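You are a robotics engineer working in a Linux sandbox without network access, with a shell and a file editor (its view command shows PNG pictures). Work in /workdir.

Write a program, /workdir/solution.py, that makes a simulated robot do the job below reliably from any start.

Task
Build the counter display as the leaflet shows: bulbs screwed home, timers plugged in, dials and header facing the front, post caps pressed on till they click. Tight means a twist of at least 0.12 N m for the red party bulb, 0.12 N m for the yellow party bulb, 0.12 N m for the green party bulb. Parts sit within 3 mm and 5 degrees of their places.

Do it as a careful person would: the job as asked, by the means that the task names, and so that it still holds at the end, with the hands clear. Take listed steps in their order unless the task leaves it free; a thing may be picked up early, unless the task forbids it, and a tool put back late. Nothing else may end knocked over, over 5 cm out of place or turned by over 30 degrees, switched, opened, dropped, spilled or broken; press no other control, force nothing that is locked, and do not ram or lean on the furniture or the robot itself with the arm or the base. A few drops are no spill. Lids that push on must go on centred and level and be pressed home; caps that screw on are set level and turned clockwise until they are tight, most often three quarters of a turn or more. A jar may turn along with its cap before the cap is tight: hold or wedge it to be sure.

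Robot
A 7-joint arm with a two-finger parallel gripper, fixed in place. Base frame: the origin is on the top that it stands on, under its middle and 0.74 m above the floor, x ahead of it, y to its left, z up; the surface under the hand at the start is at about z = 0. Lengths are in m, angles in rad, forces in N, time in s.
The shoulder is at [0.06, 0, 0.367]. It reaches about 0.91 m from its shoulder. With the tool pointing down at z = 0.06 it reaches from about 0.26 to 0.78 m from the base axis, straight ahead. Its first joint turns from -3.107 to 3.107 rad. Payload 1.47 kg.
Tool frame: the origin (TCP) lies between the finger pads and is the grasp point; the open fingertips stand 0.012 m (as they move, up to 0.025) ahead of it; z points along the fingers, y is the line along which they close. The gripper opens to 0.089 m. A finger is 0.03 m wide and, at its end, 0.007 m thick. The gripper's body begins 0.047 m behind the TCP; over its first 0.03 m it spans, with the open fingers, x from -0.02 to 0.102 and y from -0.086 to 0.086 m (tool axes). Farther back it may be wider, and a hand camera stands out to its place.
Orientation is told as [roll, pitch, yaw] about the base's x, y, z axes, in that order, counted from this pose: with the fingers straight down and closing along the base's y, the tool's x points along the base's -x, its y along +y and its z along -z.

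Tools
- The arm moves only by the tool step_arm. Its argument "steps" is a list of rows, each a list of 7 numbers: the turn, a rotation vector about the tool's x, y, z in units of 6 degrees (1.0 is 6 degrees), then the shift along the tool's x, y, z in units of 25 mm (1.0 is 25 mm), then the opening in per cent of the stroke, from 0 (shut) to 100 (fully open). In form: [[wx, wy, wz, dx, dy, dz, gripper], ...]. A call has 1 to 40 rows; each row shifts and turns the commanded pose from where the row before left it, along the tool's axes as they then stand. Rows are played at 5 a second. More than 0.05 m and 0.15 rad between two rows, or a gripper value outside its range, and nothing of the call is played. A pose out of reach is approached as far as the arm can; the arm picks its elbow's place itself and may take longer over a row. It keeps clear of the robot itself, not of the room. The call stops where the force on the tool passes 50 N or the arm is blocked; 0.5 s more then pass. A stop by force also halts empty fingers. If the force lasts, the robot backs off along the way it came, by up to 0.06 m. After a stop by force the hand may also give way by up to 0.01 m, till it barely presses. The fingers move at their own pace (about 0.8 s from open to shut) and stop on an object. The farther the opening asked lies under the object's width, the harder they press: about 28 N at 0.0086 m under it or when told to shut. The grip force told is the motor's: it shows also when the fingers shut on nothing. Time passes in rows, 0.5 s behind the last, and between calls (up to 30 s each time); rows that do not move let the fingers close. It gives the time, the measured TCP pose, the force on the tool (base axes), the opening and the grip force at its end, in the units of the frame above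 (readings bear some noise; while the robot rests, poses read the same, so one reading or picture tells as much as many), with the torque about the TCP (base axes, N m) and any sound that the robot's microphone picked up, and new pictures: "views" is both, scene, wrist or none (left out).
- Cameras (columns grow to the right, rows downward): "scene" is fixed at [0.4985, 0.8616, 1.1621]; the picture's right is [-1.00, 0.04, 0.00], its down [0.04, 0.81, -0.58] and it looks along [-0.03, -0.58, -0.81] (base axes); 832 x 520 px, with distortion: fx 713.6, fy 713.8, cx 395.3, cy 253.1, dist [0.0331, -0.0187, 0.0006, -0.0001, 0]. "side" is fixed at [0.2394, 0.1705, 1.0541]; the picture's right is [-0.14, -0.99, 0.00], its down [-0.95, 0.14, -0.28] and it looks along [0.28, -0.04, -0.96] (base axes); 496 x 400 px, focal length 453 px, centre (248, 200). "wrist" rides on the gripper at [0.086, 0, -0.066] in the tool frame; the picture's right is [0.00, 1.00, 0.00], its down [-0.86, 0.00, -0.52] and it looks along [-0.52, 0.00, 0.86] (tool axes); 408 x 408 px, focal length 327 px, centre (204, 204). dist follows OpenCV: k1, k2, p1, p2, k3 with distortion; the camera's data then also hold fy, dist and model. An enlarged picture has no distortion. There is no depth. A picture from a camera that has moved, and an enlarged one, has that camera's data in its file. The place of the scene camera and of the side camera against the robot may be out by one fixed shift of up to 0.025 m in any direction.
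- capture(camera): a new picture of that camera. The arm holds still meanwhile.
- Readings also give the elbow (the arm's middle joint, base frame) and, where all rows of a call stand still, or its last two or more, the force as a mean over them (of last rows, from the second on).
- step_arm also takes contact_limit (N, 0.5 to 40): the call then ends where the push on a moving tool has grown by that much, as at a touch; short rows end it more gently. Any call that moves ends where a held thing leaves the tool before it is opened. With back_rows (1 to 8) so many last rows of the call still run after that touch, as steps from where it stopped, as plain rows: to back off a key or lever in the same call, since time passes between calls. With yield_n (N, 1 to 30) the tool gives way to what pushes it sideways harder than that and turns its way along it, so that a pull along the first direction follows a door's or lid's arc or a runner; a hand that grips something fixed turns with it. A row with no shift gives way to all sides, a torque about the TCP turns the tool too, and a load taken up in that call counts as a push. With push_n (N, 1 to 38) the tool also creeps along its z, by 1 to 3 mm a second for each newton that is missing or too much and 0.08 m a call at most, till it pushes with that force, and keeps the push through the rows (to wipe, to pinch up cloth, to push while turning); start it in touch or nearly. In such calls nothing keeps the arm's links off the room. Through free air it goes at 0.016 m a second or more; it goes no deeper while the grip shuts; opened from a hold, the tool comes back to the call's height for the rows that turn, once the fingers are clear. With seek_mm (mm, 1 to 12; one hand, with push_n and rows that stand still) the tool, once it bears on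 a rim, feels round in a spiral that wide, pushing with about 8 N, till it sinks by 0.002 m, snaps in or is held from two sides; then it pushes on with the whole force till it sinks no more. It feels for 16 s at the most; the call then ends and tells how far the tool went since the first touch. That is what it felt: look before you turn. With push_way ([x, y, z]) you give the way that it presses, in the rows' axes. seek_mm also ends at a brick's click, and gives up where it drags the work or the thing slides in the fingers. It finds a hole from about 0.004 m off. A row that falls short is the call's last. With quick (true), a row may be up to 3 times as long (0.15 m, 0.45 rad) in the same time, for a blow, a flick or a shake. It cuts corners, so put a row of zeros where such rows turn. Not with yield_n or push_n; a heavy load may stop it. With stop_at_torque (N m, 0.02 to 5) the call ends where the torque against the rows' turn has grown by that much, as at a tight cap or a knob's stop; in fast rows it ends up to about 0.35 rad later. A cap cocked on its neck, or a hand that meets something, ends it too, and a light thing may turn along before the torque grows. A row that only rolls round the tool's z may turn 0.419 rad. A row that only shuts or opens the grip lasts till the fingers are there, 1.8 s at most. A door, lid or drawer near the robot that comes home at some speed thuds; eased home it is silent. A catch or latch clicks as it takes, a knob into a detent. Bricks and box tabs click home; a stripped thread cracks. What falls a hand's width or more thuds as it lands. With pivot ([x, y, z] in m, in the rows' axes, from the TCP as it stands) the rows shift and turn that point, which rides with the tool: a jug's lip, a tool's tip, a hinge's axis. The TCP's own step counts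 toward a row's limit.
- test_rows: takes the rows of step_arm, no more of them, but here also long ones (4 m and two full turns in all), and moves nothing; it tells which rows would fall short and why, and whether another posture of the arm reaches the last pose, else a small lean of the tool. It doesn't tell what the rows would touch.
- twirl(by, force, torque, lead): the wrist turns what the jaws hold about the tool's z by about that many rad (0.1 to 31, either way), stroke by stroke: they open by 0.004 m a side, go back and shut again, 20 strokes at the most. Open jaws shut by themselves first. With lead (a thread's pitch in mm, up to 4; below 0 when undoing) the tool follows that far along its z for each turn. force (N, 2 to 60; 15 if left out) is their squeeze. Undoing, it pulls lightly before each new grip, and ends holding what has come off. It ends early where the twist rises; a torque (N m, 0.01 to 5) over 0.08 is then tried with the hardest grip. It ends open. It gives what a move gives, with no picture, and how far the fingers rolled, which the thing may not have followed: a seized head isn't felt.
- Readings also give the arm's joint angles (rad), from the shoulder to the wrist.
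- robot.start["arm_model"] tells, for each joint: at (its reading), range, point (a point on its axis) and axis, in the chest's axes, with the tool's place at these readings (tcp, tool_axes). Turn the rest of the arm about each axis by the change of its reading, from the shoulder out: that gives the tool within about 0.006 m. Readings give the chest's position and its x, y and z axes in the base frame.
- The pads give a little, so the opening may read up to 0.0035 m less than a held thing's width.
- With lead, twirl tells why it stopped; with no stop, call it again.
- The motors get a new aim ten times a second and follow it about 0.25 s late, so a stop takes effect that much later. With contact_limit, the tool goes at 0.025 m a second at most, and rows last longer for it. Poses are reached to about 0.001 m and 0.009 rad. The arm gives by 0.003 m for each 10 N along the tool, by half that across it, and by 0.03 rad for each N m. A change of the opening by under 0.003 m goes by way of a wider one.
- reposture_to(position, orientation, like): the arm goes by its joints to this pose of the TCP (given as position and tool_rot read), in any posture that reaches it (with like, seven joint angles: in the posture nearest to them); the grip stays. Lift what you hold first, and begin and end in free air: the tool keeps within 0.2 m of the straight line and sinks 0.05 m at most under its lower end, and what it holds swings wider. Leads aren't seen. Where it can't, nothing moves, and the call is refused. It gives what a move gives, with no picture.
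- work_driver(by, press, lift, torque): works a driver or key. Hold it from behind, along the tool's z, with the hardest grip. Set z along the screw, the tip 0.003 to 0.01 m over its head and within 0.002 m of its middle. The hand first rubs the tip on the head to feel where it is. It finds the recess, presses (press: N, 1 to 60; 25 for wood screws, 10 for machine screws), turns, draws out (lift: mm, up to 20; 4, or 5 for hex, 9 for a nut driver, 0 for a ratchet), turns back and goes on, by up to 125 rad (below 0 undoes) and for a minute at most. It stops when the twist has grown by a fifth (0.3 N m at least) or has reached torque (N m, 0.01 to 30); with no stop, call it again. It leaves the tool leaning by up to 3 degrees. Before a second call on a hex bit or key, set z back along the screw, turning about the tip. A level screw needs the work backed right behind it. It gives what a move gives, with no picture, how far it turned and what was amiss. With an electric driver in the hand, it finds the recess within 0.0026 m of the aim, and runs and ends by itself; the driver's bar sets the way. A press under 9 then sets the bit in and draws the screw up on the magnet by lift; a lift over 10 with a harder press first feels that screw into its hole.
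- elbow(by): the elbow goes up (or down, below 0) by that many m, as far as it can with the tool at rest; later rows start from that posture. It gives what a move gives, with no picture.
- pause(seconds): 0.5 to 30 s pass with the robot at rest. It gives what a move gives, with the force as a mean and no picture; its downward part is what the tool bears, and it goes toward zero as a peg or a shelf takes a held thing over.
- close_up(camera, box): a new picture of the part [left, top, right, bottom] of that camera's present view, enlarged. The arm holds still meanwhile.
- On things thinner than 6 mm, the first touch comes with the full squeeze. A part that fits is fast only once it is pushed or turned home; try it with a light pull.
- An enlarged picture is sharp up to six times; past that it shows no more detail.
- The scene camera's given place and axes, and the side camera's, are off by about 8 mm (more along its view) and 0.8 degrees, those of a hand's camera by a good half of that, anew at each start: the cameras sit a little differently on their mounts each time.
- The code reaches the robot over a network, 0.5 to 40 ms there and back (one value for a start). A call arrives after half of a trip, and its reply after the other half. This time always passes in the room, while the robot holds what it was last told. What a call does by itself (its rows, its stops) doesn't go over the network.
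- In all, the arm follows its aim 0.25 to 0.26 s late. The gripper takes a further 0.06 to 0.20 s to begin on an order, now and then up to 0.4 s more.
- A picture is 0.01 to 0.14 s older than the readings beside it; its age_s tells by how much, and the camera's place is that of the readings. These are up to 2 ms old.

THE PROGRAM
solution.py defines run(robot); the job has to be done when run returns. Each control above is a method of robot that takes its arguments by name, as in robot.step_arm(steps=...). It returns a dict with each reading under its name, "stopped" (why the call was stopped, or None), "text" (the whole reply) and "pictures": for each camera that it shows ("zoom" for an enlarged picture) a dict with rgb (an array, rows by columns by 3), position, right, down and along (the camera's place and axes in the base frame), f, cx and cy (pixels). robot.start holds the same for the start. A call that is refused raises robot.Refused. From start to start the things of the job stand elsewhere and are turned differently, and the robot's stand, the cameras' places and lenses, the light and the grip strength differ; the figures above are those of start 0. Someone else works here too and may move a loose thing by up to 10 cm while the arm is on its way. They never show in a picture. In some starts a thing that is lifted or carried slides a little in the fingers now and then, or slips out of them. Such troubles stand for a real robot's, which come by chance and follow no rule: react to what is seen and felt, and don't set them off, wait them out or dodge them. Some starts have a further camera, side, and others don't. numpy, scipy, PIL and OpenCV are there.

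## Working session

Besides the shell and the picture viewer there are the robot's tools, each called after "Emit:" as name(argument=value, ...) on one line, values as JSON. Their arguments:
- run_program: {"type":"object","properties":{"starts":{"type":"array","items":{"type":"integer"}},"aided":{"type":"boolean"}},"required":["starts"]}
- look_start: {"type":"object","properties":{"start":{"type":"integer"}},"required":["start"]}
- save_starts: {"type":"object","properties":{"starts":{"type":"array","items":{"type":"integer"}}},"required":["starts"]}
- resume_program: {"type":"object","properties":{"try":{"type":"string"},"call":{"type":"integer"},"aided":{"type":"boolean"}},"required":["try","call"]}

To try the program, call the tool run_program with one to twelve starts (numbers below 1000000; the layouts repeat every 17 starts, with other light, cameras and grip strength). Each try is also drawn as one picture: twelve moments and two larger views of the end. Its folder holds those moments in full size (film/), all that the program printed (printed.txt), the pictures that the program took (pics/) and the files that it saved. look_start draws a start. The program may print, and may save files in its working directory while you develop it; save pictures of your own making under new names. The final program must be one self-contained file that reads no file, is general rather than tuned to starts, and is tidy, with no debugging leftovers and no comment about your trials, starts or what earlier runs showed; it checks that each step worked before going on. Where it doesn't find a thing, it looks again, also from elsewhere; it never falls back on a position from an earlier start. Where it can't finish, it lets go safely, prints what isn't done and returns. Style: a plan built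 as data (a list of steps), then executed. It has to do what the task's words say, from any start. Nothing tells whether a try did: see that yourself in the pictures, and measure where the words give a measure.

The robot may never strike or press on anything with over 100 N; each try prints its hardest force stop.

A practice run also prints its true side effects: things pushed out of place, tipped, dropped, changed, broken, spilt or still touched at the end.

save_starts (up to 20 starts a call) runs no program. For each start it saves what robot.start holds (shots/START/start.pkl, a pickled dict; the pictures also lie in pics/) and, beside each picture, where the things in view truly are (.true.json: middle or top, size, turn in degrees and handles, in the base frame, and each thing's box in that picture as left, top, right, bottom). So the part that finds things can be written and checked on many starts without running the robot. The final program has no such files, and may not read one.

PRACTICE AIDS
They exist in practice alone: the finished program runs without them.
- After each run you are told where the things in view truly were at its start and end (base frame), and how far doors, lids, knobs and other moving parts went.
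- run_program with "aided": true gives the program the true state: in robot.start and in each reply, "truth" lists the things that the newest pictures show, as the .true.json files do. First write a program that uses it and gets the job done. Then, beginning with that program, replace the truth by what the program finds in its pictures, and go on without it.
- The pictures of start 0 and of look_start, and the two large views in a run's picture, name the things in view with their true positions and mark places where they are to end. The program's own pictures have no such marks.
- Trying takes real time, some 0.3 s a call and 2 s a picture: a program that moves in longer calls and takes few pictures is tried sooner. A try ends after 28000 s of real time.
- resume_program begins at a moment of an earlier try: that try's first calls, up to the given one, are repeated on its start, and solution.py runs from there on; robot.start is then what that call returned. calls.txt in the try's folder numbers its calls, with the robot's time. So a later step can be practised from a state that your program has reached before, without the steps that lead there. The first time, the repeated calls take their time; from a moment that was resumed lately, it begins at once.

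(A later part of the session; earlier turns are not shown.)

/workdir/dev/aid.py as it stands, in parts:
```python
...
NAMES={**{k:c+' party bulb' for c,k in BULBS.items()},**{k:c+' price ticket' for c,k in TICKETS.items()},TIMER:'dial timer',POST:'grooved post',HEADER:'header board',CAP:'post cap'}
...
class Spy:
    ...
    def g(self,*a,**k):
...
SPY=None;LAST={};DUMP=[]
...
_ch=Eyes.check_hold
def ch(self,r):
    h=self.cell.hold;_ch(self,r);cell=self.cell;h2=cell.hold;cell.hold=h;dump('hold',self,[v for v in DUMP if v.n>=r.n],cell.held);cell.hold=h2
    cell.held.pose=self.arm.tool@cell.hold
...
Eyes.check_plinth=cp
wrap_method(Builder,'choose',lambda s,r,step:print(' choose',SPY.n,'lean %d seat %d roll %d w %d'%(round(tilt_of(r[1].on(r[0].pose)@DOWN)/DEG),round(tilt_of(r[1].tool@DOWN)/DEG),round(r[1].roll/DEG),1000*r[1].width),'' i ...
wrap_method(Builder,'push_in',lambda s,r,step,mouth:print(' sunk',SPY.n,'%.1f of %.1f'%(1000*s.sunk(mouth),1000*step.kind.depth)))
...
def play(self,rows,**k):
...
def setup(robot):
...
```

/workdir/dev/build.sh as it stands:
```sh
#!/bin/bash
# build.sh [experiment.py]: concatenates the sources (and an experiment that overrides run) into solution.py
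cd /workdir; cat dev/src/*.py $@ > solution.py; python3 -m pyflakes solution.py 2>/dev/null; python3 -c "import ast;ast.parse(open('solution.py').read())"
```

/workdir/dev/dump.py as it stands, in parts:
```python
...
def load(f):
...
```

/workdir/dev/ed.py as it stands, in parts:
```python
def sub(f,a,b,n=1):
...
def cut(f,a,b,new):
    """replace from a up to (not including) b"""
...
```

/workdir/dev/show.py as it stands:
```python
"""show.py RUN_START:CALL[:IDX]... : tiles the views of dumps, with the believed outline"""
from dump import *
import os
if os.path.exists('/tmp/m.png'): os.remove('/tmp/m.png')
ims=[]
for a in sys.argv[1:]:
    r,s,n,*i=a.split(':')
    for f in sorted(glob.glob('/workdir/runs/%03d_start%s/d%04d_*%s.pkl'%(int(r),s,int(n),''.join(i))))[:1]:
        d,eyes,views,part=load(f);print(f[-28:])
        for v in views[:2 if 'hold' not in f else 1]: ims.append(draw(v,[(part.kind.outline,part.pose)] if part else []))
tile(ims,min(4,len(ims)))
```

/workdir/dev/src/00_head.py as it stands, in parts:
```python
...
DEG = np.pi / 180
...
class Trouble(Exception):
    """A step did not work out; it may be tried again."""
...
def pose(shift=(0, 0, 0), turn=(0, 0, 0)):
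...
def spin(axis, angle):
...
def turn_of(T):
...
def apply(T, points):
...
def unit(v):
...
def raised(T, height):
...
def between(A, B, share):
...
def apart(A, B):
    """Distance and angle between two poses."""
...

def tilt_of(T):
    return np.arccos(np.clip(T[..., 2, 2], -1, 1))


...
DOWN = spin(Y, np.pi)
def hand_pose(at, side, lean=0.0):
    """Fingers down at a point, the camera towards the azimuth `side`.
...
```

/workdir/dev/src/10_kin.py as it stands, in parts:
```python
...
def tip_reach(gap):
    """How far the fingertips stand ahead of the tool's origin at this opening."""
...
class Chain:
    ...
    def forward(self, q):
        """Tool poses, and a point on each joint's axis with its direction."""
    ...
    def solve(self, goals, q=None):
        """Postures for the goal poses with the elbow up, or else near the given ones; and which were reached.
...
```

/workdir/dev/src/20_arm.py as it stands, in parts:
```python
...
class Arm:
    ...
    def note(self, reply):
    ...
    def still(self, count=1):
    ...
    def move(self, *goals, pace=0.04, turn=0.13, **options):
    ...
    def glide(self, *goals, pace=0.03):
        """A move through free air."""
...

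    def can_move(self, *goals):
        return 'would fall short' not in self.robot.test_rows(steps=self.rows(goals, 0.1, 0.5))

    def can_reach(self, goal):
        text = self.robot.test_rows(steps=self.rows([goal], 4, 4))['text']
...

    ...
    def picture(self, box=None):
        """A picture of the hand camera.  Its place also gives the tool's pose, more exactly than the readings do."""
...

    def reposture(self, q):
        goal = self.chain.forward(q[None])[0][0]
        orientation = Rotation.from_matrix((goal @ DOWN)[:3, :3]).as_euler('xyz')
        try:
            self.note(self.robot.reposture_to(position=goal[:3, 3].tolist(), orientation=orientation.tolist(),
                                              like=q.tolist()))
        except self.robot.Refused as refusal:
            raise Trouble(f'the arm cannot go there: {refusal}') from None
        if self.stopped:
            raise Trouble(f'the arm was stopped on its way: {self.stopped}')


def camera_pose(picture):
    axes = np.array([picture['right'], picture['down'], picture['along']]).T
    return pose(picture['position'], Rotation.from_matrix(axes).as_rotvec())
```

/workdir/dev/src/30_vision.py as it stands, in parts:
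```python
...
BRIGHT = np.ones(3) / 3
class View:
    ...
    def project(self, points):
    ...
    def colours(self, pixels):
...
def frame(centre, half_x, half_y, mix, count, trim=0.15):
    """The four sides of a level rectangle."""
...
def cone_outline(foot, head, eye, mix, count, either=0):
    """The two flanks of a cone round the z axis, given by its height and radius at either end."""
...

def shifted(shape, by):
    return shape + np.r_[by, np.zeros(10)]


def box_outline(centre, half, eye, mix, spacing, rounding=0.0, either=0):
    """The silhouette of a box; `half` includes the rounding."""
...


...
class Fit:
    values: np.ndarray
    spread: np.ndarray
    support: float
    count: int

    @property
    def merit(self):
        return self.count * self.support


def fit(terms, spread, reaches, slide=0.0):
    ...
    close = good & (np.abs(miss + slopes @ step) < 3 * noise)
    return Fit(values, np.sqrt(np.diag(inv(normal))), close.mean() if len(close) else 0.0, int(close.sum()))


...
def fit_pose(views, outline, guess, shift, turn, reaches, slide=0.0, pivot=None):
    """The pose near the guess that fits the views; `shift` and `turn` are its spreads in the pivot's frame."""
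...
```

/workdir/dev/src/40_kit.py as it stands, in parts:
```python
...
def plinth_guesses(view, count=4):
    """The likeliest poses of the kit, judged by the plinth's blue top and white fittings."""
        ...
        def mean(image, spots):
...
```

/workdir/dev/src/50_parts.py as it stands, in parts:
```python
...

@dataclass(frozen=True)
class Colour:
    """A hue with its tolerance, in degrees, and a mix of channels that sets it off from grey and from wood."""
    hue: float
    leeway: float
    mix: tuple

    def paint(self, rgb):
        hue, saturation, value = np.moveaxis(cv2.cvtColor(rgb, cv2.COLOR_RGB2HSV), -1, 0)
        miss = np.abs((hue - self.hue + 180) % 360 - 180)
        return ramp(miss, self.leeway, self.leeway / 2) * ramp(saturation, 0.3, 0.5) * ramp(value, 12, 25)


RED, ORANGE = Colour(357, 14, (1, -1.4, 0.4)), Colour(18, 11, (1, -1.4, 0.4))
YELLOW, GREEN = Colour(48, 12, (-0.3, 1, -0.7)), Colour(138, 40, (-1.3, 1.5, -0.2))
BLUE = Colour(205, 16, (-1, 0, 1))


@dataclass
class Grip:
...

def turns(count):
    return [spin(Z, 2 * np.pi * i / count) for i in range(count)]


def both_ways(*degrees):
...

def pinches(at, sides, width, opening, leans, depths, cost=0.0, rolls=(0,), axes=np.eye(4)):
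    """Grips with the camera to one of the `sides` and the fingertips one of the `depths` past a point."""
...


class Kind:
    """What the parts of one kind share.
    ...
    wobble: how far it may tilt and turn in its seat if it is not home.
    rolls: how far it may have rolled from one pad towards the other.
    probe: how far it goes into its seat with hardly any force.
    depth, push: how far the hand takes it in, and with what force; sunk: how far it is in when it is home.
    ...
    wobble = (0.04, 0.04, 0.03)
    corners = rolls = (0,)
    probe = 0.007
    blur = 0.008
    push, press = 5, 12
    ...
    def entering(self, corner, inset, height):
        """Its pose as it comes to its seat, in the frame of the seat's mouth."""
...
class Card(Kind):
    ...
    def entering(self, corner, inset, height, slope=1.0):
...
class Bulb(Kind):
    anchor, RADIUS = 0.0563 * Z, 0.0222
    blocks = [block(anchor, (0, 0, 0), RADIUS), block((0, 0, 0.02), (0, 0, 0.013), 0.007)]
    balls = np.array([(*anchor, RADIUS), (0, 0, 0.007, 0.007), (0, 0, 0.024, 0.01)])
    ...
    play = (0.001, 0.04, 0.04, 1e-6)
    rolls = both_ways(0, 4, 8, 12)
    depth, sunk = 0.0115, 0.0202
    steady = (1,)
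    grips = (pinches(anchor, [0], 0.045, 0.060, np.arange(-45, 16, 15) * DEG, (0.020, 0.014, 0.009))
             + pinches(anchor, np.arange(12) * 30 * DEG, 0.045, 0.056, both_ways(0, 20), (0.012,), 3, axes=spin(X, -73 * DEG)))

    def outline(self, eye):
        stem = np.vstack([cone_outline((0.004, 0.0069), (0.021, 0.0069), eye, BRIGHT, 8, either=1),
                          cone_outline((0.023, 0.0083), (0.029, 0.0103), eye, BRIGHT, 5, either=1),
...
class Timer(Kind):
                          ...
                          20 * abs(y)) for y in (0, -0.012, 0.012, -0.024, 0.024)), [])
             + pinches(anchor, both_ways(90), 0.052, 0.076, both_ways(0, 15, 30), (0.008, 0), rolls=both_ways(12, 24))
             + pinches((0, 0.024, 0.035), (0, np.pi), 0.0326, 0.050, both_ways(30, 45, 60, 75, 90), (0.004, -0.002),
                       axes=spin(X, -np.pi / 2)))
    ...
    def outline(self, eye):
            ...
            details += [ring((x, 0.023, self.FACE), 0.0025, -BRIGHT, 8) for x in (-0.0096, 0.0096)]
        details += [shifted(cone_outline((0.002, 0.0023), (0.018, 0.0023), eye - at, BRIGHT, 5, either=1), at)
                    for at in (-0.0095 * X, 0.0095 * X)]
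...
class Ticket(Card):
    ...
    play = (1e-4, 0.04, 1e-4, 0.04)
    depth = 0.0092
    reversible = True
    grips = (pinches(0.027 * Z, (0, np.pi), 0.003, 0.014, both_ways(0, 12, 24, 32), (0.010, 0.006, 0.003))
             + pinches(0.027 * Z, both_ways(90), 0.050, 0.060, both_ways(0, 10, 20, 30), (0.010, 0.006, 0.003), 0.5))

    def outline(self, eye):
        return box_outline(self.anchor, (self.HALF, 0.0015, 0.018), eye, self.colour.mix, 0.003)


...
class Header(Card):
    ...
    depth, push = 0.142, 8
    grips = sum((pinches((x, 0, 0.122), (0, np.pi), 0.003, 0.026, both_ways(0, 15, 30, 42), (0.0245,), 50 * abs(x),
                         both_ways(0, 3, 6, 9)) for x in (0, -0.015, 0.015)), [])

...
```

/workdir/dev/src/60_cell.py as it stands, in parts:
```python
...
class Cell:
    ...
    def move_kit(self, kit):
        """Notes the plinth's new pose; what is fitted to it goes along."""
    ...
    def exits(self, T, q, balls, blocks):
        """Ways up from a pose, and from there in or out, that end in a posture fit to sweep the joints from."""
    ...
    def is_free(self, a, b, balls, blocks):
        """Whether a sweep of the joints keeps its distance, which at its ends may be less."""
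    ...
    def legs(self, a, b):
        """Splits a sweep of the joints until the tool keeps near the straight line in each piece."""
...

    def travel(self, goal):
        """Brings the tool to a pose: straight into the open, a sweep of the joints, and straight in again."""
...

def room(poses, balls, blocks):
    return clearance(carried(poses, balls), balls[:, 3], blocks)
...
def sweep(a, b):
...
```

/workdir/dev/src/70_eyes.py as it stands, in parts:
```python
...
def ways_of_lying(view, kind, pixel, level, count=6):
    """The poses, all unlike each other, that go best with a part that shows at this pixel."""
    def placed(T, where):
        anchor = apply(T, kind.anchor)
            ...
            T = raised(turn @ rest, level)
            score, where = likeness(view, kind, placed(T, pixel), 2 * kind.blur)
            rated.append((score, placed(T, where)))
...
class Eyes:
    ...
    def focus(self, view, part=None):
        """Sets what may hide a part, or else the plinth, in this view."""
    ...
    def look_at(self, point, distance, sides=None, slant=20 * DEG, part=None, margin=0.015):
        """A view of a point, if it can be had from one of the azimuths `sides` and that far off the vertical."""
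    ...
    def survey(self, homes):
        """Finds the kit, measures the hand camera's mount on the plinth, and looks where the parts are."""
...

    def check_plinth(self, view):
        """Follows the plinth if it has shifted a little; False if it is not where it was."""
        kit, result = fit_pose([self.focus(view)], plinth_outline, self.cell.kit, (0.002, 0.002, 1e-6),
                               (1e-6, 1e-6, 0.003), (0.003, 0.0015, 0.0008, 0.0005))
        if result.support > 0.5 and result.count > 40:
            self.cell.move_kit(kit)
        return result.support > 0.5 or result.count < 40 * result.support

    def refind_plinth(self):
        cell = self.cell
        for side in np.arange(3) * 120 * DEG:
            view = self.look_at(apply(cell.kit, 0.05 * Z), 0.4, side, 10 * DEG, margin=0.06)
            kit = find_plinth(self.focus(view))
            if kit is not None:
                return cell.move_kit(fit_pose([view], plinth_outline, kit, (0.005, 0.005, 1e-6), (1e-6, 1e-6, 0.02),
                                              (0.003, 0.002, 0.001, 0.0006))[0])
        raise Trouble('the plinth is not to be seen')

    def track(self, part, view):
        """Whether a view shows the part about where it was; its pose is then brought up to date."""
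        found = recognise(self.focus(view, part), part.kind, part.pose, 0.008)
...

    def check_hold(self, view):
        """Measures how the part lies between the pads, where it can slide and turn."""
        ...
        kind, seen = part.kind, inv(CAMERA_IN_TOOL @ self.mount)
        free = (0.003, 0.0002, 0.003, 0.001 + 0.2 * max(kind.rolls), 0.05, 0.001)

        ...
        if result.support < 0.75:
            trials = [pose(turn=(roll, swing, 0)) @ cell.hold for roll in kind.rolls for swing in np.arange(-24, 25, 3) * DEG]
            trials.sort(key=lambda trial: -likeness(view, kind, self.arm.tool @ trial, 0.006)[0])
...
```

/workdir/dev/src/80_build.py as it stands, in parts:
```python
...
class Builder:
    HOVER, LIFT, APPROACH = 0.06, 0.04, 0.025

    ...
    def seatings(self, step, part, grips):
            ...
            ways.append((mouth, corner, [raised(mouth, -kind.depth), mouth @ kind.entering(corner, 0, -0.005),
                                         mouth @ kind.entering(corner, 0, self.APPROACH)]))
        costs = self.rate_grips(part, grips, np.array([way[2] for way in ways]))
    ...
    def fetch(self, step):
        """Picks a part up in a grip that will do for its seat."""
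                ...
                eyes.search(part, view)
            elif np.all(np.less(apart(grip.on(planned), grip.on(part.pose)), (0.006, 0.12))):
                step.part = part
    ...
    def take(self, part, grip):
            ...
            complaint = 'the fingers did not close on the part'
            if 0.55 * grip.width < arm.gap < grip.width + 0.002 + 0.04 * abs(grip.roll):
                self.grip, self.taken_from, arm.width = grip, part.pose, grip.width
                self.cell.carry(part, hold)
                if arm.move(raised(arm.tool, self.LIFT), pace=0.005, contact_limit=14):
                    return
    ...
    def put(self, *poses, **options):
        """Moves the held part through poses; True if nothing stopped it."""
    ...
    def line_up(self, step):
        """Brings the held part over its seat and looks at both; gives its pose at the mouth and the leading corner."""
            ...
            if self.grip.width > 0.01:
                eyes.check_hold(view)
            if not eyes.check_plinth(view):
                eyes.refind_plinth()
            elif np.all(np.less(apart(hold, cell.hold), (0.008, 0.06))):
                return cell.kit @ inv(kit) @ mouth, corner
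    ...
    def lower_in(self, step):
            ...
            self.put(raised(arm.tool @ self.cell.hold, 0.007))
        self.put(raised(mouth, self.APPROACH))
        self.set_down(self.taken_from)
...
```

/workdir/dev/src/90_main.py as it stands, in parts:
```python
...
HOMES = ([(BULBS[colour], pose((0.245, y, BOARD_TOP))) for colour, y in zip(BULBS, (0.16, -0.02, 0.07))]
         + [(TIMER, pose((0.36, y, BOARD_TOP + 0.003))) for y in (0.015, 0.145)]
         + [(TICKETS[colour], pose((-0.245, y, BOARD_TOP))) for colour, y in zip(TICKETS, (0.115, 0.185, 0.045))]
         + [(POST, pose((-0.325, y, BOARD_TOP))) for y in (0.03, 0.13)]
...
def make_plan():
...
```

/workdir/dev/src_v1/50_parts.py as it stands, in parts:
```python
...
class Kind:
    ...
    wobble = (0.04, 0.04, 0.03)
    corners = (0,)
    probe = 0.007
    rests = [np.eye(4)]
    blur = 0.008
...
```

View /tmp/m.png

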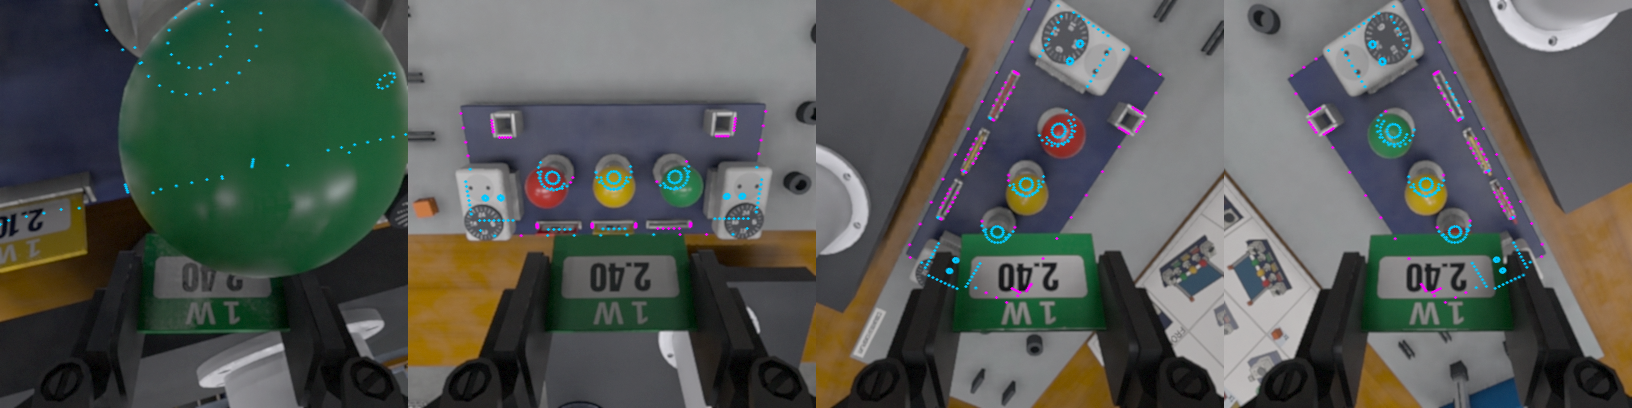

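```bash
cd /workdir/dev && python3 - <<'EOF'
from ed import *
# ---- Fit knows how many edges were tried
sub('3',"""    values: np.ndarray
    spread: np.ndarray
    support: float
    count: int

    @property
    def merit(self):""",'''    """Fitted parameters, the number of edges in view, and how many of them the pictures bear out."""
    values: np.ndarray
    tried: int
    count: int

    @property
    def support(self):
        return self.count / max(self.tried, 1)

    @property
    def merit(self):''')
sub('3',"return Fit(values, np.sqrt(np.diag(inv(normal))), close.mean() if len(close) else 0.0, int(close.sum()))","return Fit(values, len(close), int(close.sum()))")
cut('7',"    def check_plinth","    def track",'''    def check_plinth(self, view):
        """Follows the plinth if it has shifted a little; False if it is not where it was."""
        kit, result = fit_pose([self.focus(view)], plinth_outline, self.cell.kit, (0.002, 0.002, 1e-6),
                               (1e-6, 1e-6, 0.003), (0.003, 0.0015, 0.0008, 0.0005))
        if result.support > 0.5 and result.count > 40:
            self.cell.move_kit(kit)
        return result.support > 0.5 or result.tried < 40

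    def refind_plinth(self):
        cell = self.cell
        for side in np.arange(3) * 120 * DEG:
            view = self.focus(self.look_at(apply(cell.kit, 0.05 * Z), 0.34, side, 10 * DEG, margin=0.04))
            fits = [fit_pose([view], plinth_outline, guess, (0.01, 0.01, 1e-6), (1e-6, 1e-6, 0.05),
                             (0.005, 0.003, 0.002, 0.001, 0.0006), 0.02) for guess in [cell.kit] + plinth_guesses(view)]
            kit, result = max(fits, key=lambda pair: pair[1].merit)
            if result.support > 0.55 and result.count > 40:
                return cell.move_kit(kit)
        raise Trouble('the plinth is not to be seen')

''')
# ---- travel
cut('6',"    def travel(self, goal):","def room(",'''    def swing(self, q):
        """Sweeps the joints to a posture.  A part is carried the same way, but slowly and in straight moves."""
        arm = self.arm
        if self.held or not all(arm.reposture(leg) for leg in self.legs(arm.q, q)):
            poses = self.chain.forward(sweep(arm.q, q))[0]
            arm.glide(*poses[:0:-3][::-1])
            if not is_near(arm.tool, poses[-1], 0.01, 0.05) and not arm.reposture(q):
                raise Trouble('the arm does not get there')

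    def travel(self, goal):
        """Brings the tool to a pose: straight into the open, a sweep of the joints, and straight in again."""
        arm, balls, blocks = self.arm, self.arm.balls(), self.blocks()
        if is_near(arm.tool, goal, 0.12, 0.3):
            gaps = room(np.array([between(arm.tool, goal, share) for share in np.linspace(0, 1, 12)]), balls, blocks)
            if gaps.min() > min(gaps[0], gaps[-1], 0.012) - 0.002:
                return arm.glide(goal)
        q, reached = self.chain.solve(goal[None])
        entries = self.exits(goal, q[0], balls, blocks) if reached[0] else []
        for attempt in range(3 * bool(entries)):
            pairs = sorted(itertools.product(self.exits(arm.tool, arm.q, balls, blocks), entries),
                           key=lambda pair: sum(way.length + 0.1 * bool(way.path) for way in pair))
            out, entry = next(((out, entry) for out, entry in pairs[:40] + pairs[40::len(pairs) // 100 + 1]
                               if self.is_free(out.q, entry.q, balls, blocks)), (None, None))
            if out is None:
                if attempt:
                    break
                arm.move(raised(arm.tool @ pose(-0.04 * Z), 0.02), pace=0.005, contact_limit=8)
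                continue
            if out.path:
                arm.glide(*out.path)
                if not self.is_free(arm.q, entry.q, balls, blocks):
                    continue
            self.swing(entry.q)
            if entry.path:
                arm.glide(*entry.path[-2::-1], goal)
            return
        raise Trouble('there is no free way')


''')
sub('0',"def tilt_of(T):",'''def is_near(A, B, distance, angle):
    return np.less(apart(A, B), (distance, angle)).all()


def tilt_of(T):''')
cut('2',"    def reposture(self, q):","def camera_pose",'''    def reposture(self, q):
        """Goes to a posture by the joints; False if the robot refuses to."""
        goal = self.chain.forward(q[None])[0][0]
        orientation = Rotation.from_matrix((goal @ DOWN)[:3, :3]).as_euler('xyz')
        try:
            self.note(self.robot.reposture_to(position=goal[:3, 3].tolist(), orientation=orientation.tolist(),
                                              like=q.tolist()))
        except self.robot.Refused:
            return False
        if self.stopped:
            raise Trouble(f'the arm was stopped on its way: {self.stopped}')
        return True


''')
cut('2',"    def can_move(","    def can_reach","")
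sub('8',"elif np.all(np.less(apart(grip.on(planned), grip.on(part.pose)), (0.006, 0.12))):","elif is_near(grip.on(planned), grip.on(part.pose), 0.006, 0.12):")
sub('8',"elif np.all(np.less(apart(hold, cell.hold), (0.008, 0.06))):","elif is_near(hold, cell.hold, 0.008, 0.06):")
# ---- grips
cut('5',"@dataclass\nclass Grip:","def turns(",'''@dataclass
class Grip:
    """The tool's pose in the part's frame, the width between the pads, and the opening to come with.

    tip: the angle by which the closing fingers tip the part over its x axis.
    rolls: how far the part may roll from one pad towards the other.
    """
    tool: np.ndarray
    width: float
    opening: float
    cost: float
    tip: float = 0.0
    rolls: tuple = (0,)

    def on(self, T):
        return T @ spin(X, self.tip) @ self.tool


''')
cut('5',"def pinches(","class Kind:",'''def pinches(at, sides, width, opening, leans, depths, cost=0.0, axes=np.eye(4), **details):
    """Grips with the camera to one of the `sides` and the fingertips one of the `depths` past a point."""
    return [Grip(pose(at) @ axes @ hand_pose((0, 0, 0), side, lean) @ pose((depth - tip_reach(width)) * Z),
                 width, opening, cost + 0.5 * rank, **details)
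            for side in sides for lean in leans for rank, depth in enumerate(depths)]


''')
sub('5',"    rolls: how far it may have rolled from one pad towards the other.\n","    outlook: how far above its seat the hand stops to look.\n")
sub('5',"    corners = rolls = (0,)\n    probe = 0.007\n","    corners = (0,)\n    outlook, probe = 0.025, 0.007\n")
cut('5',"    rolls = both_ways(0, 4, 8, 12)","    def outline",'''    depth, sunk = 0.0115, 0.0202
    steady = (1,)
    grips = (pinches(anchor, [0], 0.045, 0.060, np.arange(-45, 16, 15) * DEG, (0.020, 0.014, 0.009), rolls=SLIGHT)
             + pinches(anchor, np.arange(12) * 30 * DEG, 0.045, 0.056, both_ways(0, 20), (0.012,), 3,
                       spin(X, -73 * DEG), rolls=SLIGHT))

''')
sub('5',"    anchor, RADIUS = 0.0563 * Z, 0.0222\n","    anchor, RADIUS, SLIGHT = 0.0563 * Z, 0.0222, both_ways(0, 4, 8, 12)\n")
sub('5',"""             + pinches(anchor, both_ways(90), 0.052, 0.076, both_ways(0, 15, 30), (0.008, 0), rolls=both_ways(12, 24))
""","""             + sum((pinches((0, 0, 0.035), both_ways(90), 0.056, 0.072, both_ways(0, 15, 30), (0.016, 0.011), 12 * abs(roll),
                            spin(Y, roll), rolls=both_ways(0, 12, 24)) for roll in both_ways(12, 24)), [])
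""")
sub('5',"""    grips = sum((pinches((x, 0, 0.122), (0, np.pi), 0.003, 0.026, both_ways(0, 15, 30, 42), (0.0245,), 50 * abs(x),
                         both_ways(0, 3, 6, 9)) for x in (0, -0.015, 0.015)), [])""",
"""    grips = sum((pinches((x, 0, 0.122), (0, np.pi), 0.003, 0.040, both_ways(0, 15, 30, 42), (0.0245,),
                         20 * abs(x) + 300 * tip ** 2, tip=tip)
                 for x in (0, -0.02, 0.02, -0.04, 0.04) for tip in both_ways(0, 2.7, 5.4)), [])""")
sub('5',"both_ways(0, 10, 20, 30), (0.010, 0.006, 0.003), 0.5))","both_ways(0, 10, 20, 30), (0.010, 0.006, 0.003), 2))")
sub('5',"    depth = 0.0092\n","    outlook, depth = 0.09, 0.0092\n")
sub('8',"grip.width + 0.002 + 0.04 * abs(grip.roll):","grip.width + 0.003:")
sub('8',"pace=0.005, contact_limit=14):","pace=0.005, contact_limit=20):")
sub('8',"mouth @ kind.entering(corner, 0, self.APPROACH)]))","mouth @ kind.entering(corner, 0, kind.outlook)]))")
sub('8',"eyes.check_hold(view)","eyes.check_hold(view, self.grip.rolls)")
sub('8',"self.put(raised(mouth, self.APPROACH))","self.put(raised(mouth, kind.outlook))")
sub('8',"HOVER, LIFT, APPROACH = 0.06, 0.04, 0.025","HOVER, LIFT = 0.06, 0.04")
sub('7',"def check_hold(self, view):","def check_hold(self, view, rolls):")
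sub('7',"0.2 * max(kind.rolls)","0.2 * max(rolls)")
sub('7',"for roll in kind.rolls for","for roll in rolls for")
sub('aid',"def ch(self,r):\n    h=self.cell.hold;_ch(self,r)","def ch(self,r,*a):\n    h=self.cell.hold;_ch(self,r,*a)")
sub('aid',"round(r[1].roll/DEG)","round(r[1].tip/DEG)")
EOF
bash build.sh; python3 plan_test.py 0 6 2 3 7 14 | sed 's/ | /\n  /g' | grep -v "bulb\|screw" | tr '\n' '|' | sed 's/layout/\nlayout/g; s/(.s)//g'
python3 show.py 20:14:306 20:14:455 20:14:404; python3 - <<'EOF'
from dump import *
d,eyes,views,part=load(glob.glob('/workdir/runs/020_start14/d0404_spot6.pkl')[0]);v=views[0]
print(eyes.track(part,v),tilt_of(part.pose)/DEG)
ims=[]
for f in ('020_start14/d0404_spot6.pkl','020_start2/d0600_hold7.pkl','020_start14/d0419_hold7.pkl','020_start2/d0542_spot7.pkl'):
    d,eyes,views,part=load('/workdir/runs/'+f);v=views[0]
    if 'spot' in f: eyes.track(part,v)
    xs,zs=np.meshgrid(np.arange(-.03,.03,.0002),np.arange(.041,-.005,-.0002));s=np.sign(apply(inv(part.pose),v.pose[:3,3])[1])
    P=np.stack([-s*xs,0*xs+s*.0015,zs],-1);im=v.colours(v.project(apply(part.pose,P)));im=(255*(im/im.max())**.7).astype('uint8')
    for z in range(0,37,6): im[int((41-z)*5),:12]=255
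    for x in range(-25,26,5): im[:8,int((x+30)*5)]=255
    ims.append(im)
tile(ims,4)
EOF
```

```text
  timer lean 0 seat 0 w52 d0 |  timer lean 15 seat 15 w52 d2 |  ticket lean 0 seat 0 w3 d0 |  ticket lean 0 seat 0 w3 d0 |  ticket lean 0 seat 0 w3 d0 |  post lean 12 seat 12 w16 d0 |  post lean 12 seat 12 w16 d0 |  header lean 30 seat 30 w3 d15 |  cap lean 0 seat 0 w23 d5 |  cap lean 0 seat 0 w23 d5 |  |  timer lean 0 seat 0 w52 d0 |  timer lean 15 seat 15 w52 d2 |  ticket lean 0 seat 0 w3 d0 |  ticket lean 0 seat 0 w3 d0 |  ticket lean 0 seat 0 w3 d0 |  post lean 0 seat 0 w16 d0 |  post lean 0 seat 0 w16 d0 |  header lean 15 seat 15 w3 d7 |  cap lean 0 seat 0 w23 d5 |  cap lean 0 seat 0 w23 d5 |  |  timer lean 0 seat 0 w52 d0 |  timer lean 15 seat 15 w52 d2 |  ticket lean 0 seat 0 w3 d0 |  ticket lean 12 seat 12 w3 d5 |  ticket lean 20 seat 20 w50 d20 |  post lean 0 seat 0 w16 d0 |  post lean 0 seat 0 w16 d0 |  header lean 0 seat 0 w3 d0 |  cap lean 0 seat 0 w23 d5 |  cap lean 0 seat 0 w23 d5 |  |  timer lean 0 seat 0 w52 d0 |  timer lean 15 seat 15 w52 d2 |  ticket lean 0 seat 0 w3 d0 |  ticket lean 0 seat 0 w3 d0 |  ticket lean 0 seat 0 w3 d0 |  post lean 0 seat 0 w16 d0 |  post lean 12 seat 12 w16 d0 |  header lean 30 seat 30 w3 d15 |  cap lean 0 seat 0 w23 d5 |  cap lean 0 seat 0 w23 d5 |  |  timer lean 15 seat 15 w52 d2 |  timer lean 0 seat 0 w52 d0 |  ticket lean 12 seat 12 w3 d0 |  ticket lean 0 seat 0 w3 d0 |  ticket lean 12 seat 12 w3 d0 |  post lean 0 seat 0 w16 d0 |  post lean 0 seat 0 w16 d0 |  header lean 0 seat 0 w3 d0 |  cap lean 15 seat 15 w23 d5 |  cap lean 15 seat 15 w23 d10 |  |  timer lean 0 seat 0 w52 d0 |  timer lean 15 seat 15 w52 d2 |  ticket lean 24 seat 24 w3 d0 |  ticket lean 20 seat 20 w50 d20 |  ticket lean 20 seat 20 w50 d20 |  post lean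 0 seat 0 w16 d0 |  post lean 0 seat 0 w16 d0 |  header lean 0 seat 0 w3 d0 |  cap lean 0 seat 0 w23 d5 |  cap lean 15 seat 15 w23 d5 |  |/020_start14/d0306_spot5.pkl
/020_start14/d0455_spot7.pkl
/020_start14/d0404_spot6.pkl
True 91.18676234499725
```

View /tmp/m.png

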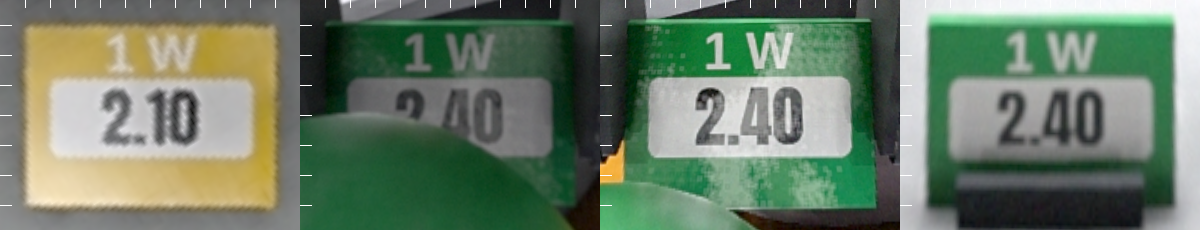

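```bash
cd /workdir/dev && python3 - <<'EOF'
from ed import *
sub('5',"""        return box_outline(self.anchor, (self.HALF, 0.0015, 0.018), eye, self.colour.mix, 0.003)
""","""        shape = box_outline(self.anchor, (self.HALF, 0.0015, 0.018), eye, self.colour.mix, 0.003)
        if abs(unit(eye)[1]) < 0.25:
            return shape
        field = frame((0, 0, 0), 0.0203, 0.0079, np.negative(self.colour.mix), 8, 0.2)
        return np.vstack([shape, placed(pose((0, 0.0015 * np.sign(eye[1]), 0.0174), np.pi / 2 * X), field)])
""")
cut('3',"def shifted(","def box_outline",'''def placed(T, shape):
    return np.hstack([apply(T, shape[:, :3]), shape[:, 3:6] @ T[:3, :3].T, shape[:, 6:9] @ T[:3, :3].T, shape[:, 9:]])


''')
sub('5',"shifted(cone_outline((0.002, 0.0023), (0.018, 0.0023), eye - at, BRIGHT, 5, either=1), at)","placed(pose(at), cone_outline((0.002, 0.0023), (0.018, 0.0023), eye - at, BRIGHT, 5, either=1))")
sub('7',"def placed(T, where):","def shown(T, where):")
sub('7',"placed(T, pixel)","shown(T, pixel)");sub('7',"placed(T, where)","shown(T, where)")
EOF
cat > exp_slot.py <<'EOF'
def run(robot):
    b=setup(robot);plan=make_plan();arm,cell=b.arm,b.cell
    b.eyes.survey(HOMES)
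    step=plan[7];kind=step.kind
    kind.grips=[g for g in kind.grips if g.width>.01 and tilt_of(g.tool@DOWN)>.3]
    b.fetch(step);mouth,corner=b.line_up(step)
    def foot(T=None): return 1000*apply(inv(mouth),((arm.tool if T is None else T)@cell.hold)[:3,3])
    def ang(): return turn_of(inv(mouth)@arm.tool@cell.hold)/DEG
    def tr():
        t=[t for t in SPY.things if t['name']==NAMES[kind]][0];return 1000*apply(inv(mouth),t['centre'])-(0,0,18),t['yaw'],t['tilt']
    def both(tag):
        r=foot();F=mouth[:3,:3].T@arm.force;arm.picture();print(tag,'read',r,'pic',foot(),ang(),'true',*tr(),'F',F)
    last={}
    _note=arm.note
    def note(r): last['r']=r;_note(r)
    arm.note=note
    np.set_printoptions(precision=2)
    for x,y in ((0,0),(0,0),(0,1),(0,0),(1,0),(-1,-1),(0,0)):
        b.put(mouth@pose((x/1000,y/1000,.008)),pace=.008);both('aim %d %d'%(x,y))
    def seek(x,y,n=6,mm=4):
        b.put(mouth@pose((x/1000,y/1000,.004)),pace=.004)
        free=b.put(mouth@pose((x/1000,y/1000,-.003)),pace=.001,contact_limit=1.5);print('try',x,y,'free',free,foot())
        t=SPY.time
        if not free:
            arm.play(arm.still(2),push_n=n,seek_mm=mm,push_way=(-arm.tool[2,:3]).tolist());print('   ',last['r']['text'][:330].replace('\n',' '),'dt %.1f'%(SPY.time-t))
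        else: b.put(raised(arm.tool@cell.hold,-.004),pace=.001,contact_limit=4)
        both('  end')
    def out():
        arm.glide(raised(arm.tool,.015),pace=.003)
        return b.line_up(step)[0]
    seek(0,0)
    if foot()[2]<-4:
        T=raised(arm.tool@cell.hold,.002);b.put(T,pace=.001)
        for d in (X,-X,Y,-Y):
            b.put(T@pose(.004*d),pace=.0003,contact_limit=1.2);both('  wall %s'%d);b.put(T,pace=.001)
    for x,y in ((1.5,0),(0,1.5),(0,-1.5),(-2,-1),(1,-2),(2.5,2)):
        mouth=out();seek(x,y)
    mouth=out()
    for x,y in ((0,0),(1.5,0),(-1.5,0)):
        def hang(inset,h,slope=1): return mouth@pose((x/1000,y/1000,0))@kind.entering(corner,inset,h,slope)
        b.put(hang(.004,.008),pace=.008);free=b.put(hang(.004,-.004),pace=.0015,contact_limit=3.5);print('corner',corner,x,y,free,foot())
        if free:
            way=(arm.tool[:3,:3].T@(corner*mouth[:3,0])).tolist()
            arm.play(arm.still(10),push_n=1.5,push_way=way);both('  pushed')
            c=apply(inv(mouth)@arm.tool@cell.hold,corner*kind.HALF*X);inset=kind.HALF-corner*c[0]+corner*x/1000
            r=b.put(hang(inset,-.004,0),turn=.025,push_n=1.5,push_way=way);both('  levelled %s'%r)
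            b.put(raised(arm.tool@cell.hold,-.008),pace=.001,contact_limit=6);both('  down')
        mouth=out()
    print('calls',SPY.n,'real',time.time()-SPY.t0)
EOF
cd .. && bash dev/build.sh dev/aid.py dev/exp_slot.py
```

```text
(no output)
```

Emit:
run_program(starts=[14,2], aided=true)

```text
start 14: the program ran to its end; ended at 288 s after 158 calls; force stops 0; side effects: disp ticket2 is still touched; picture: runs/021_start14/film.png
truly, at the start (base frame, m): grooved post middle [0.286, 0.345, 0.098], turned -90.0 degrees; grooved post middle [0.386, 0.345, 0.098], turned -90.0 degrees; header board middle [0.346, 0.415, 0.074], turned 0.0 degrees; red price ticket middle [0.371, 0.265, 0.027], turned -90.0 degrees; yellow price ticket middle [0.441, 0.265, 0.027], turned -90.0 degrees; green price ticket middle [0.301, 0.265, 0.027], turned -90.0 degrees; post cap middle [0.231, 0.336, 0.018], turned -117.0 degrees; post cap middle [0.211, 0.26, 0.018], turned -90.0 degrees; red party bulb middle [0.432, -0.241, 0.048], turned 42.0 degrees; yellow party bulb middle [0.236, -0.225, 0.048], turned -90.0 degrees; green party bulb middle [0.312, -0.244, 0.048], turned 47.0 degrees; dial timer middle [0.271, -0.34, 0.04], turned -90.0 degrees; dial timer middle [0.401, -0.34, 0.04], turned -90.0 degrees; display leaflet middle [0.596, 0.02, 0.133], turned -90.0 degrees; shipping label middle [0.243, 0.565, 0.075], turned -90.0 degrees; label feeder middle [0.269, 0.565, 0.038], turned -90.0 degrees
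truly, at the end (base frame, m): grooved post middle [0.286, 0.345, 0.098], turned -90.0 degrees; grooved post middle [0.386, 0.345, 0.098], turned -90.0 degrees; header board middle [0.346, 0.415, 0.074], turned 0.0 degrees; red price ticket middle [0.371, 0.265, 0.027], turned -90.0 degrees; yellow price ticket middle [0.441, 0.265, 0.027], turned -90.0 degrees; green price ticket middle [0.192, -0.046, 0.157], turned -90.0 degrees; post cap middle [0.231, 0.336, 0.018], turned -117.0 degrees; post cap middle [0.211, 0.26, 0.018], turned -90.0 degrees; red party bulb middle [0.432, -0.241, 0.048], turned 42.0 degrees; yellow party bulb middle [0.236, -0.225, 0.048], turned -90.0 degrees; green party bulb middle [0.312, -0.244, 0.048], turned 47.0 degrees; dial timer middle [0.271, -0.34, 0.04], turned -90.0 degrees; dial timer middle [0.401, -0.34, 0.04], turned -90.0 degrees; display plinth middle [0.256, 0.02, 0.04], turned -90.0 degrees; display kit board middle [0.326, 0.02, 0.019], turned -90.0 degrees; display leaflet middle [0.596, 0.02, 0.133], turned -90.0 degrees
[-0.1, -0.3, 0.8] mean force: [-0.41, -0.2, 4.43] ft_torque: [0.02, 0.0, 0.0] finger_gap: 0.0499 grasp_force: 27.6 joint angles: [0.269, -0.035, -0.56, 3.026, -0.253, 0.543, -0.044] elbow: [0.0994, -0.0179, 0.6604] joints allow a turn about the  dt 5.0
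  end read [ 0.69 -1.1  -9.44] pic [-0.14 -1.24 -9.62] [-0.58  0.1   0.01] true [ 0.88  0.61 -9.2 ] -90.0 1 F [ 0.2  -0.41  4.43]
 hold 121 foot shift [-0.01 -0.01 -0.02] turn [ 0.02 -0.07 -0.01] err [ 0.1  -1.46  0.2 ] yaw 0 tilt 13.6/14 sup 0.96 n 157
corner -1 0 0 True [ 3.84 -1.08  3.07]
  pushed read [ 2.44 -1.32  1.88] pic [ 1.73 -1.06  1.99] [ -0.3  -14.11  -0.34] true [-2.12  0.61  1.8 ] -90.0 14 F [ 0.68 -3.04  0.32]
  levelled True read [ 0.63 -0.9  -3.16] pic [-0.38 -0.94 -3.08] [-0.24 -0.62  0.1 ] true [-0.12  0.61 -3.2 ] -90.0 1 F [ 4.  -4.5 -0.5]
  touch 129 foot [ 72.63 -66.92  34.92] goal [ 71.62 -66.94  33.12] F [-2.8 -3.6  0.9]
  down read [ 0.63 -0.92 -9.28] pic [-0.3  -0.91 -9.43] [-0.22 -0.37 -0.01] true [-0.12  0.61 -9.2 ] -90.0 1 F [ 3.6 -2.8  0.9]
 hold 133 foot shift [-0.1   0.    0.03] turn [ 0.01 -0.22  0.  ] err [-0.07 -1.01 -0.54] yaw 0 tilt 14.0/14 sup 0.97 n 159
corner -1 1.5 0 True [ 5.97 -1.04  1.34]
  pushed read [ 3.15 -0.87  1.34] pic [ 2.64 -1.1   1.29] [  0.06 -14.22  -0.06] true [-1.12  0.61  0.8 ] -90.0 14 F [ 0.25 -1.03 -0.02]
  levelled True read [ 0.29 -0.87 -4.02] pic [-0.38 -0.94 -4.07] [-0.06  0.22 -0.04] true [-0.12  0.61 -3.2 ] -90.0 0 F [ 1.6 -3.5 -0.4]
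  touch 141 foot [ 72.4  -67.04  34.61] goal [ 71.62 -66.94  32.13] F [-2.6 -0.5  0.9]
  down read [ 0.4  -1.04 -9.59] pic [-0.15 -1.08 -9.73] [-0.34  0.23 -0.07] true [-0.12  0.61 -9.2 ] -90.0 1 F [ 0.5 -2.6  0.9]
 hold 145 foot shift [-0.06  0.    0.03] turn [ 0.01 -0.09 -0.  ] err [-0.25 -0.8  -0.59] yaw 0 tilt 13.9/14 sup 0.97 n 159
corner -1 -1.5 0 True [ 1.3  -0.96  2.33]
  pushed read [ 0.3  -0.96  1.73] pic [-0.42 -0.75  1.7 ] [  0.06 -13.71   0.05] true [-4.12  0.61  1.8 ] -90.0 14 F [ 0.72 -2.52  0.38]
  levelled True read [ 0.31 -0.92 -3.7 ] pic [-0.4  -0.93 -3.61] [-0.32 -0.93 -0.08] true [-0.12  0.61 -3.2 ] -90.0 1 F [ 6.4 -5.7  1.2]
  touch 153 foot [ 72.44 -66.99  34.98] goal [ 71.6  -66.93  32.59] F [-3.7 -3.6  0.9]
  down read [ 0.44 -0.99 -9.22] pic [-0.34 -0.87 -9.32] [-0.12 -0.71 -0.11] true [-0.12  0.61 -9.2 ] -90.0 1 F [ 3.6 -3.7  0.9]
 hold 157 foot shift [-0.05 -0.01  0.02] turn [ 0.01 -0.12 -0.  ] err [-0.11 -1.48  0.11] yaw 0 tilt 13.4/14 sup 0.97 n 159
calls 158 real 287.058881521225

start 2: the program ran to its end; ended at 304 s after 157 calls; force stops 0; side effects: disp ticket2 is still touched; picture: runs/021_start2/film.png
truly, at the start (base frame, m): grooved post middle [0.286, 0.445, 0.098], turned -90.0 degrees; grooved post middle [0.386, 0.445, 0.098], turned -90.0 degrees; header board middle [0.346, 0.515, 0.074], turned 0.0 degrees; red price ticket middle [0.371, 0.365, 0.027], turned -90.0 degrees; yellow price ticket middle [0.441, 0.365, 0.027], turned -90.0 degrees; green price ticket middle [0.301, 0.365, 0.027], turned -90.0 degrees; post cap middle [0.211, 0.43, 0.018], turned -90.0 degrees; post cap middle [0.206, 0.375, 0.018], turned 6.0 degrees; red party bulb middle [0.425, -0.144, 0.048], turned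 -33.0 degrees; yellow party bulb middle [0.236, -0.125, 0.048], turned -90.0 degrees; green party bulb middle [0.326, -0.125, 0.048], turned -90.0 degrees; dial timer middle [0.271, -0.24, 0.04], turned -90.0 degrees; dial timer middle [0.395, -0.255, 0.04], turned -45.0 degrees; display leaflet middle [0.596, 0.12, 0.133], turned -90.0 degrees; display kit board middle [0.326, 0.12, 0.019], turned -90.0 degrees; display plinth middle [0.256, 0.12, 0.04], turned -90.0 degrees
truly, at the end (base frame, m): grooved post middle [0.286, 0.445, 0.098], turned -90.0 degrees; grooved post middle [0.386, 0.445, 0.098], turned -90.0 degrees; header board middle [0.346, 0.515, 0.074], turned 0.0 degrees; red price ticket middle [0.371, 0.365, 0.027], turned -90.0 degrees; yellow price ticket middle [0.441, 0.365, 0.027], turned -90.0 degrees; green price ticket middle [0.19, 0.053, 0.159], turned -90.0 degrees; post cap middle [0.211, 0.43, 0.018], turned -90.0 degrees; post cap middle [0.206, 0.375, 0.018], turned 6.0 degrees; red party bulb middle [0.425, -0.144, 0.048], turned -33.0 degrees; yellow party bulb middle [0.236, -0.125, 0.048], turned -90.0 degrees; green party bulb middle [0.326, -0.125, 0.048], turned -90.0 degrees; dial timer middle [0.271, -0.24, 0.04], turned -90.0 degrees; dial timer middle [0.395, -0.255, 0.04], turned -45.0 degrees; display plinth middle [0.256, 0.121, 0.04], turned -90.0 degrees; display kit board middle [0.326, 0.12, 0.019], turned -90.0 degrees; display leaflet middle [0.596, 0.12, 0.133], turned -90.0 degrees
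orque: [0.0, -0.01, 0.04] finger_gap: 0.0499 grasp_force: 27.4 joint angles: [0.487, -0.012, -0.225, 3.037, 0.206, 0.513, 0.077] elbow: [0.1079, 0.0122, 0.6628] joints allow a turn about th dt 5.9
  end read [-0.37 -0.83 -9.63] pic [ 0.17 -1.02 -9.26] [-1.02 -0.09 -0.46] true [ 0.14  1.38 -9.2 ] -90.0 1 F [ 0.29 -0.71  4.73]
 hold 120 foot shift [-0.06 -0.    0.02] turn [-0.01 -0.05  0.02] err [ 1.03 -2.1  -0.35] yaw 0 tilt 14.0/14 sup 0.99 n 158
corner -1 0 0 True [ 3.   -0.21  2.39]
  pushed read [ 0.8  -0.37  1.9 ] pic [ 1.54 -0.56  2.38] [ -0.15 -13.96   0.52] true [-3.06  1.13  1.8 ] -89.0 14 F [ 0.56 -2.1  -0.  ]
  levelled True read [-1.64 -0.49 -4.28] pic [-0.88 -0.93 -4.09] [-0.37  0.09 -0.13] true [-1.06  1.14 -4.2 ] -90.0 1 F [ 4.21 -3.48  1.1 ]
  touch 128 foot [ 70.56 -66.95  34.62] goal [ 71.12 -66.93  32.11] F [-2.9 -0.2  3. ]
  down read [-1.44 -0.95 -9.58] pic [-0.8  -0.89 -9.52] [-0.25  0.15 -0.16] true [-1.06  1.14 -9.2 ] -90.0 1 F [ 0.21 -2.9   3.  ]
 hold 132 foot shift [-0.04 -0.   -0.  ] turn [ 0.02 -0.01 -0.  ] err [ 0.68 -1.86 -0.14] yaw 0 tilt 14.1/14 sup 0.99 n 158
corner -1 1.5 0 True [ 4.72 -0.36  2.25]
  pushed read [ 2.82 -0.44  1.84] pic [ 3.21 -0.69  1.8 ] [ -0.18 -14.15   0.12] true [-2.15  1.32  1.8 ] -90.0 14 F [ 0.51 -2.15  0.12]
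  levelled True read [-0.43 -0.08 -2.97] pic [ 0.31 -0.11 -2.54] [-0.24  0.17 -0.04] true [-0.15  1.33 -2.2 ] -90.0 1 F [-0.28 -3.9   4.2 ]
  touch 140 foot [ 71.49 -66.5   34.35] goal [ 72.31 -66.11  33.66] F [-3.7 -0.6  1.3]
  down read [-0.51 -0.5  -9.85] pic [-0.1  -0.52 -9.38] [-0.42  0.26 -0.05] true [-0.15  1.33 -9.2 ] -90.0 1 F [ 0.62 -3.7   1.3 ]
 hold 144 foot shift [-0.06  0.01 -0.  ] turn [-0.01 -0.12  0.02] err [ 0.81 -1.33 -0.68] yaw 0 tilt 14.2/14 sup 0.98 n 157
  plinth [-0.49  0.32] sup 0.87 n 41
corner -1 -1.5 0 True [ 1.45 -0.57  2.38]
  pushed read [-0.95 -0.56  1.99] pic [-0.14 -0.83  2.39] [ -0.22 -13.76   0.22] true [-4.72  0.92  1.8 ] -90.0 14 F [ 0.27 -1.6   0.05]
  levelled True read [-1.24 -0.62 -4.3 ] pic [-0.64 -1.15 -4.01] [ 0.16 -0.43 -0.11] true [-0.72  0.94 -3.2 ] -90.0 0 F [ 4.81 -2.88  1.6 ]
  touch 152 foot [ 70.82 -66.81  34.72] goal [ 71.36 -67.15  32.19] F [-3.4 -1.9  1.3]
  down read [-1.18 -0.81 -9.48] pic [-0.68 -1.05 -9.22] [-0.1  -0.35 -0.13] true [-0.72  0.94 -9.2 ] -90.0 1 F [ 1.91 -3.39  1.3 ]
 hold 156 foot shift [-0.07  0.    0.04] turn [ 0.02 -0.09 -0.01] err [ 1.13 -1.87 -0.52] yaw 0 tilt 14.0/14 sup 0.98 n 157
calls 157 real 311.1937892436981
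```

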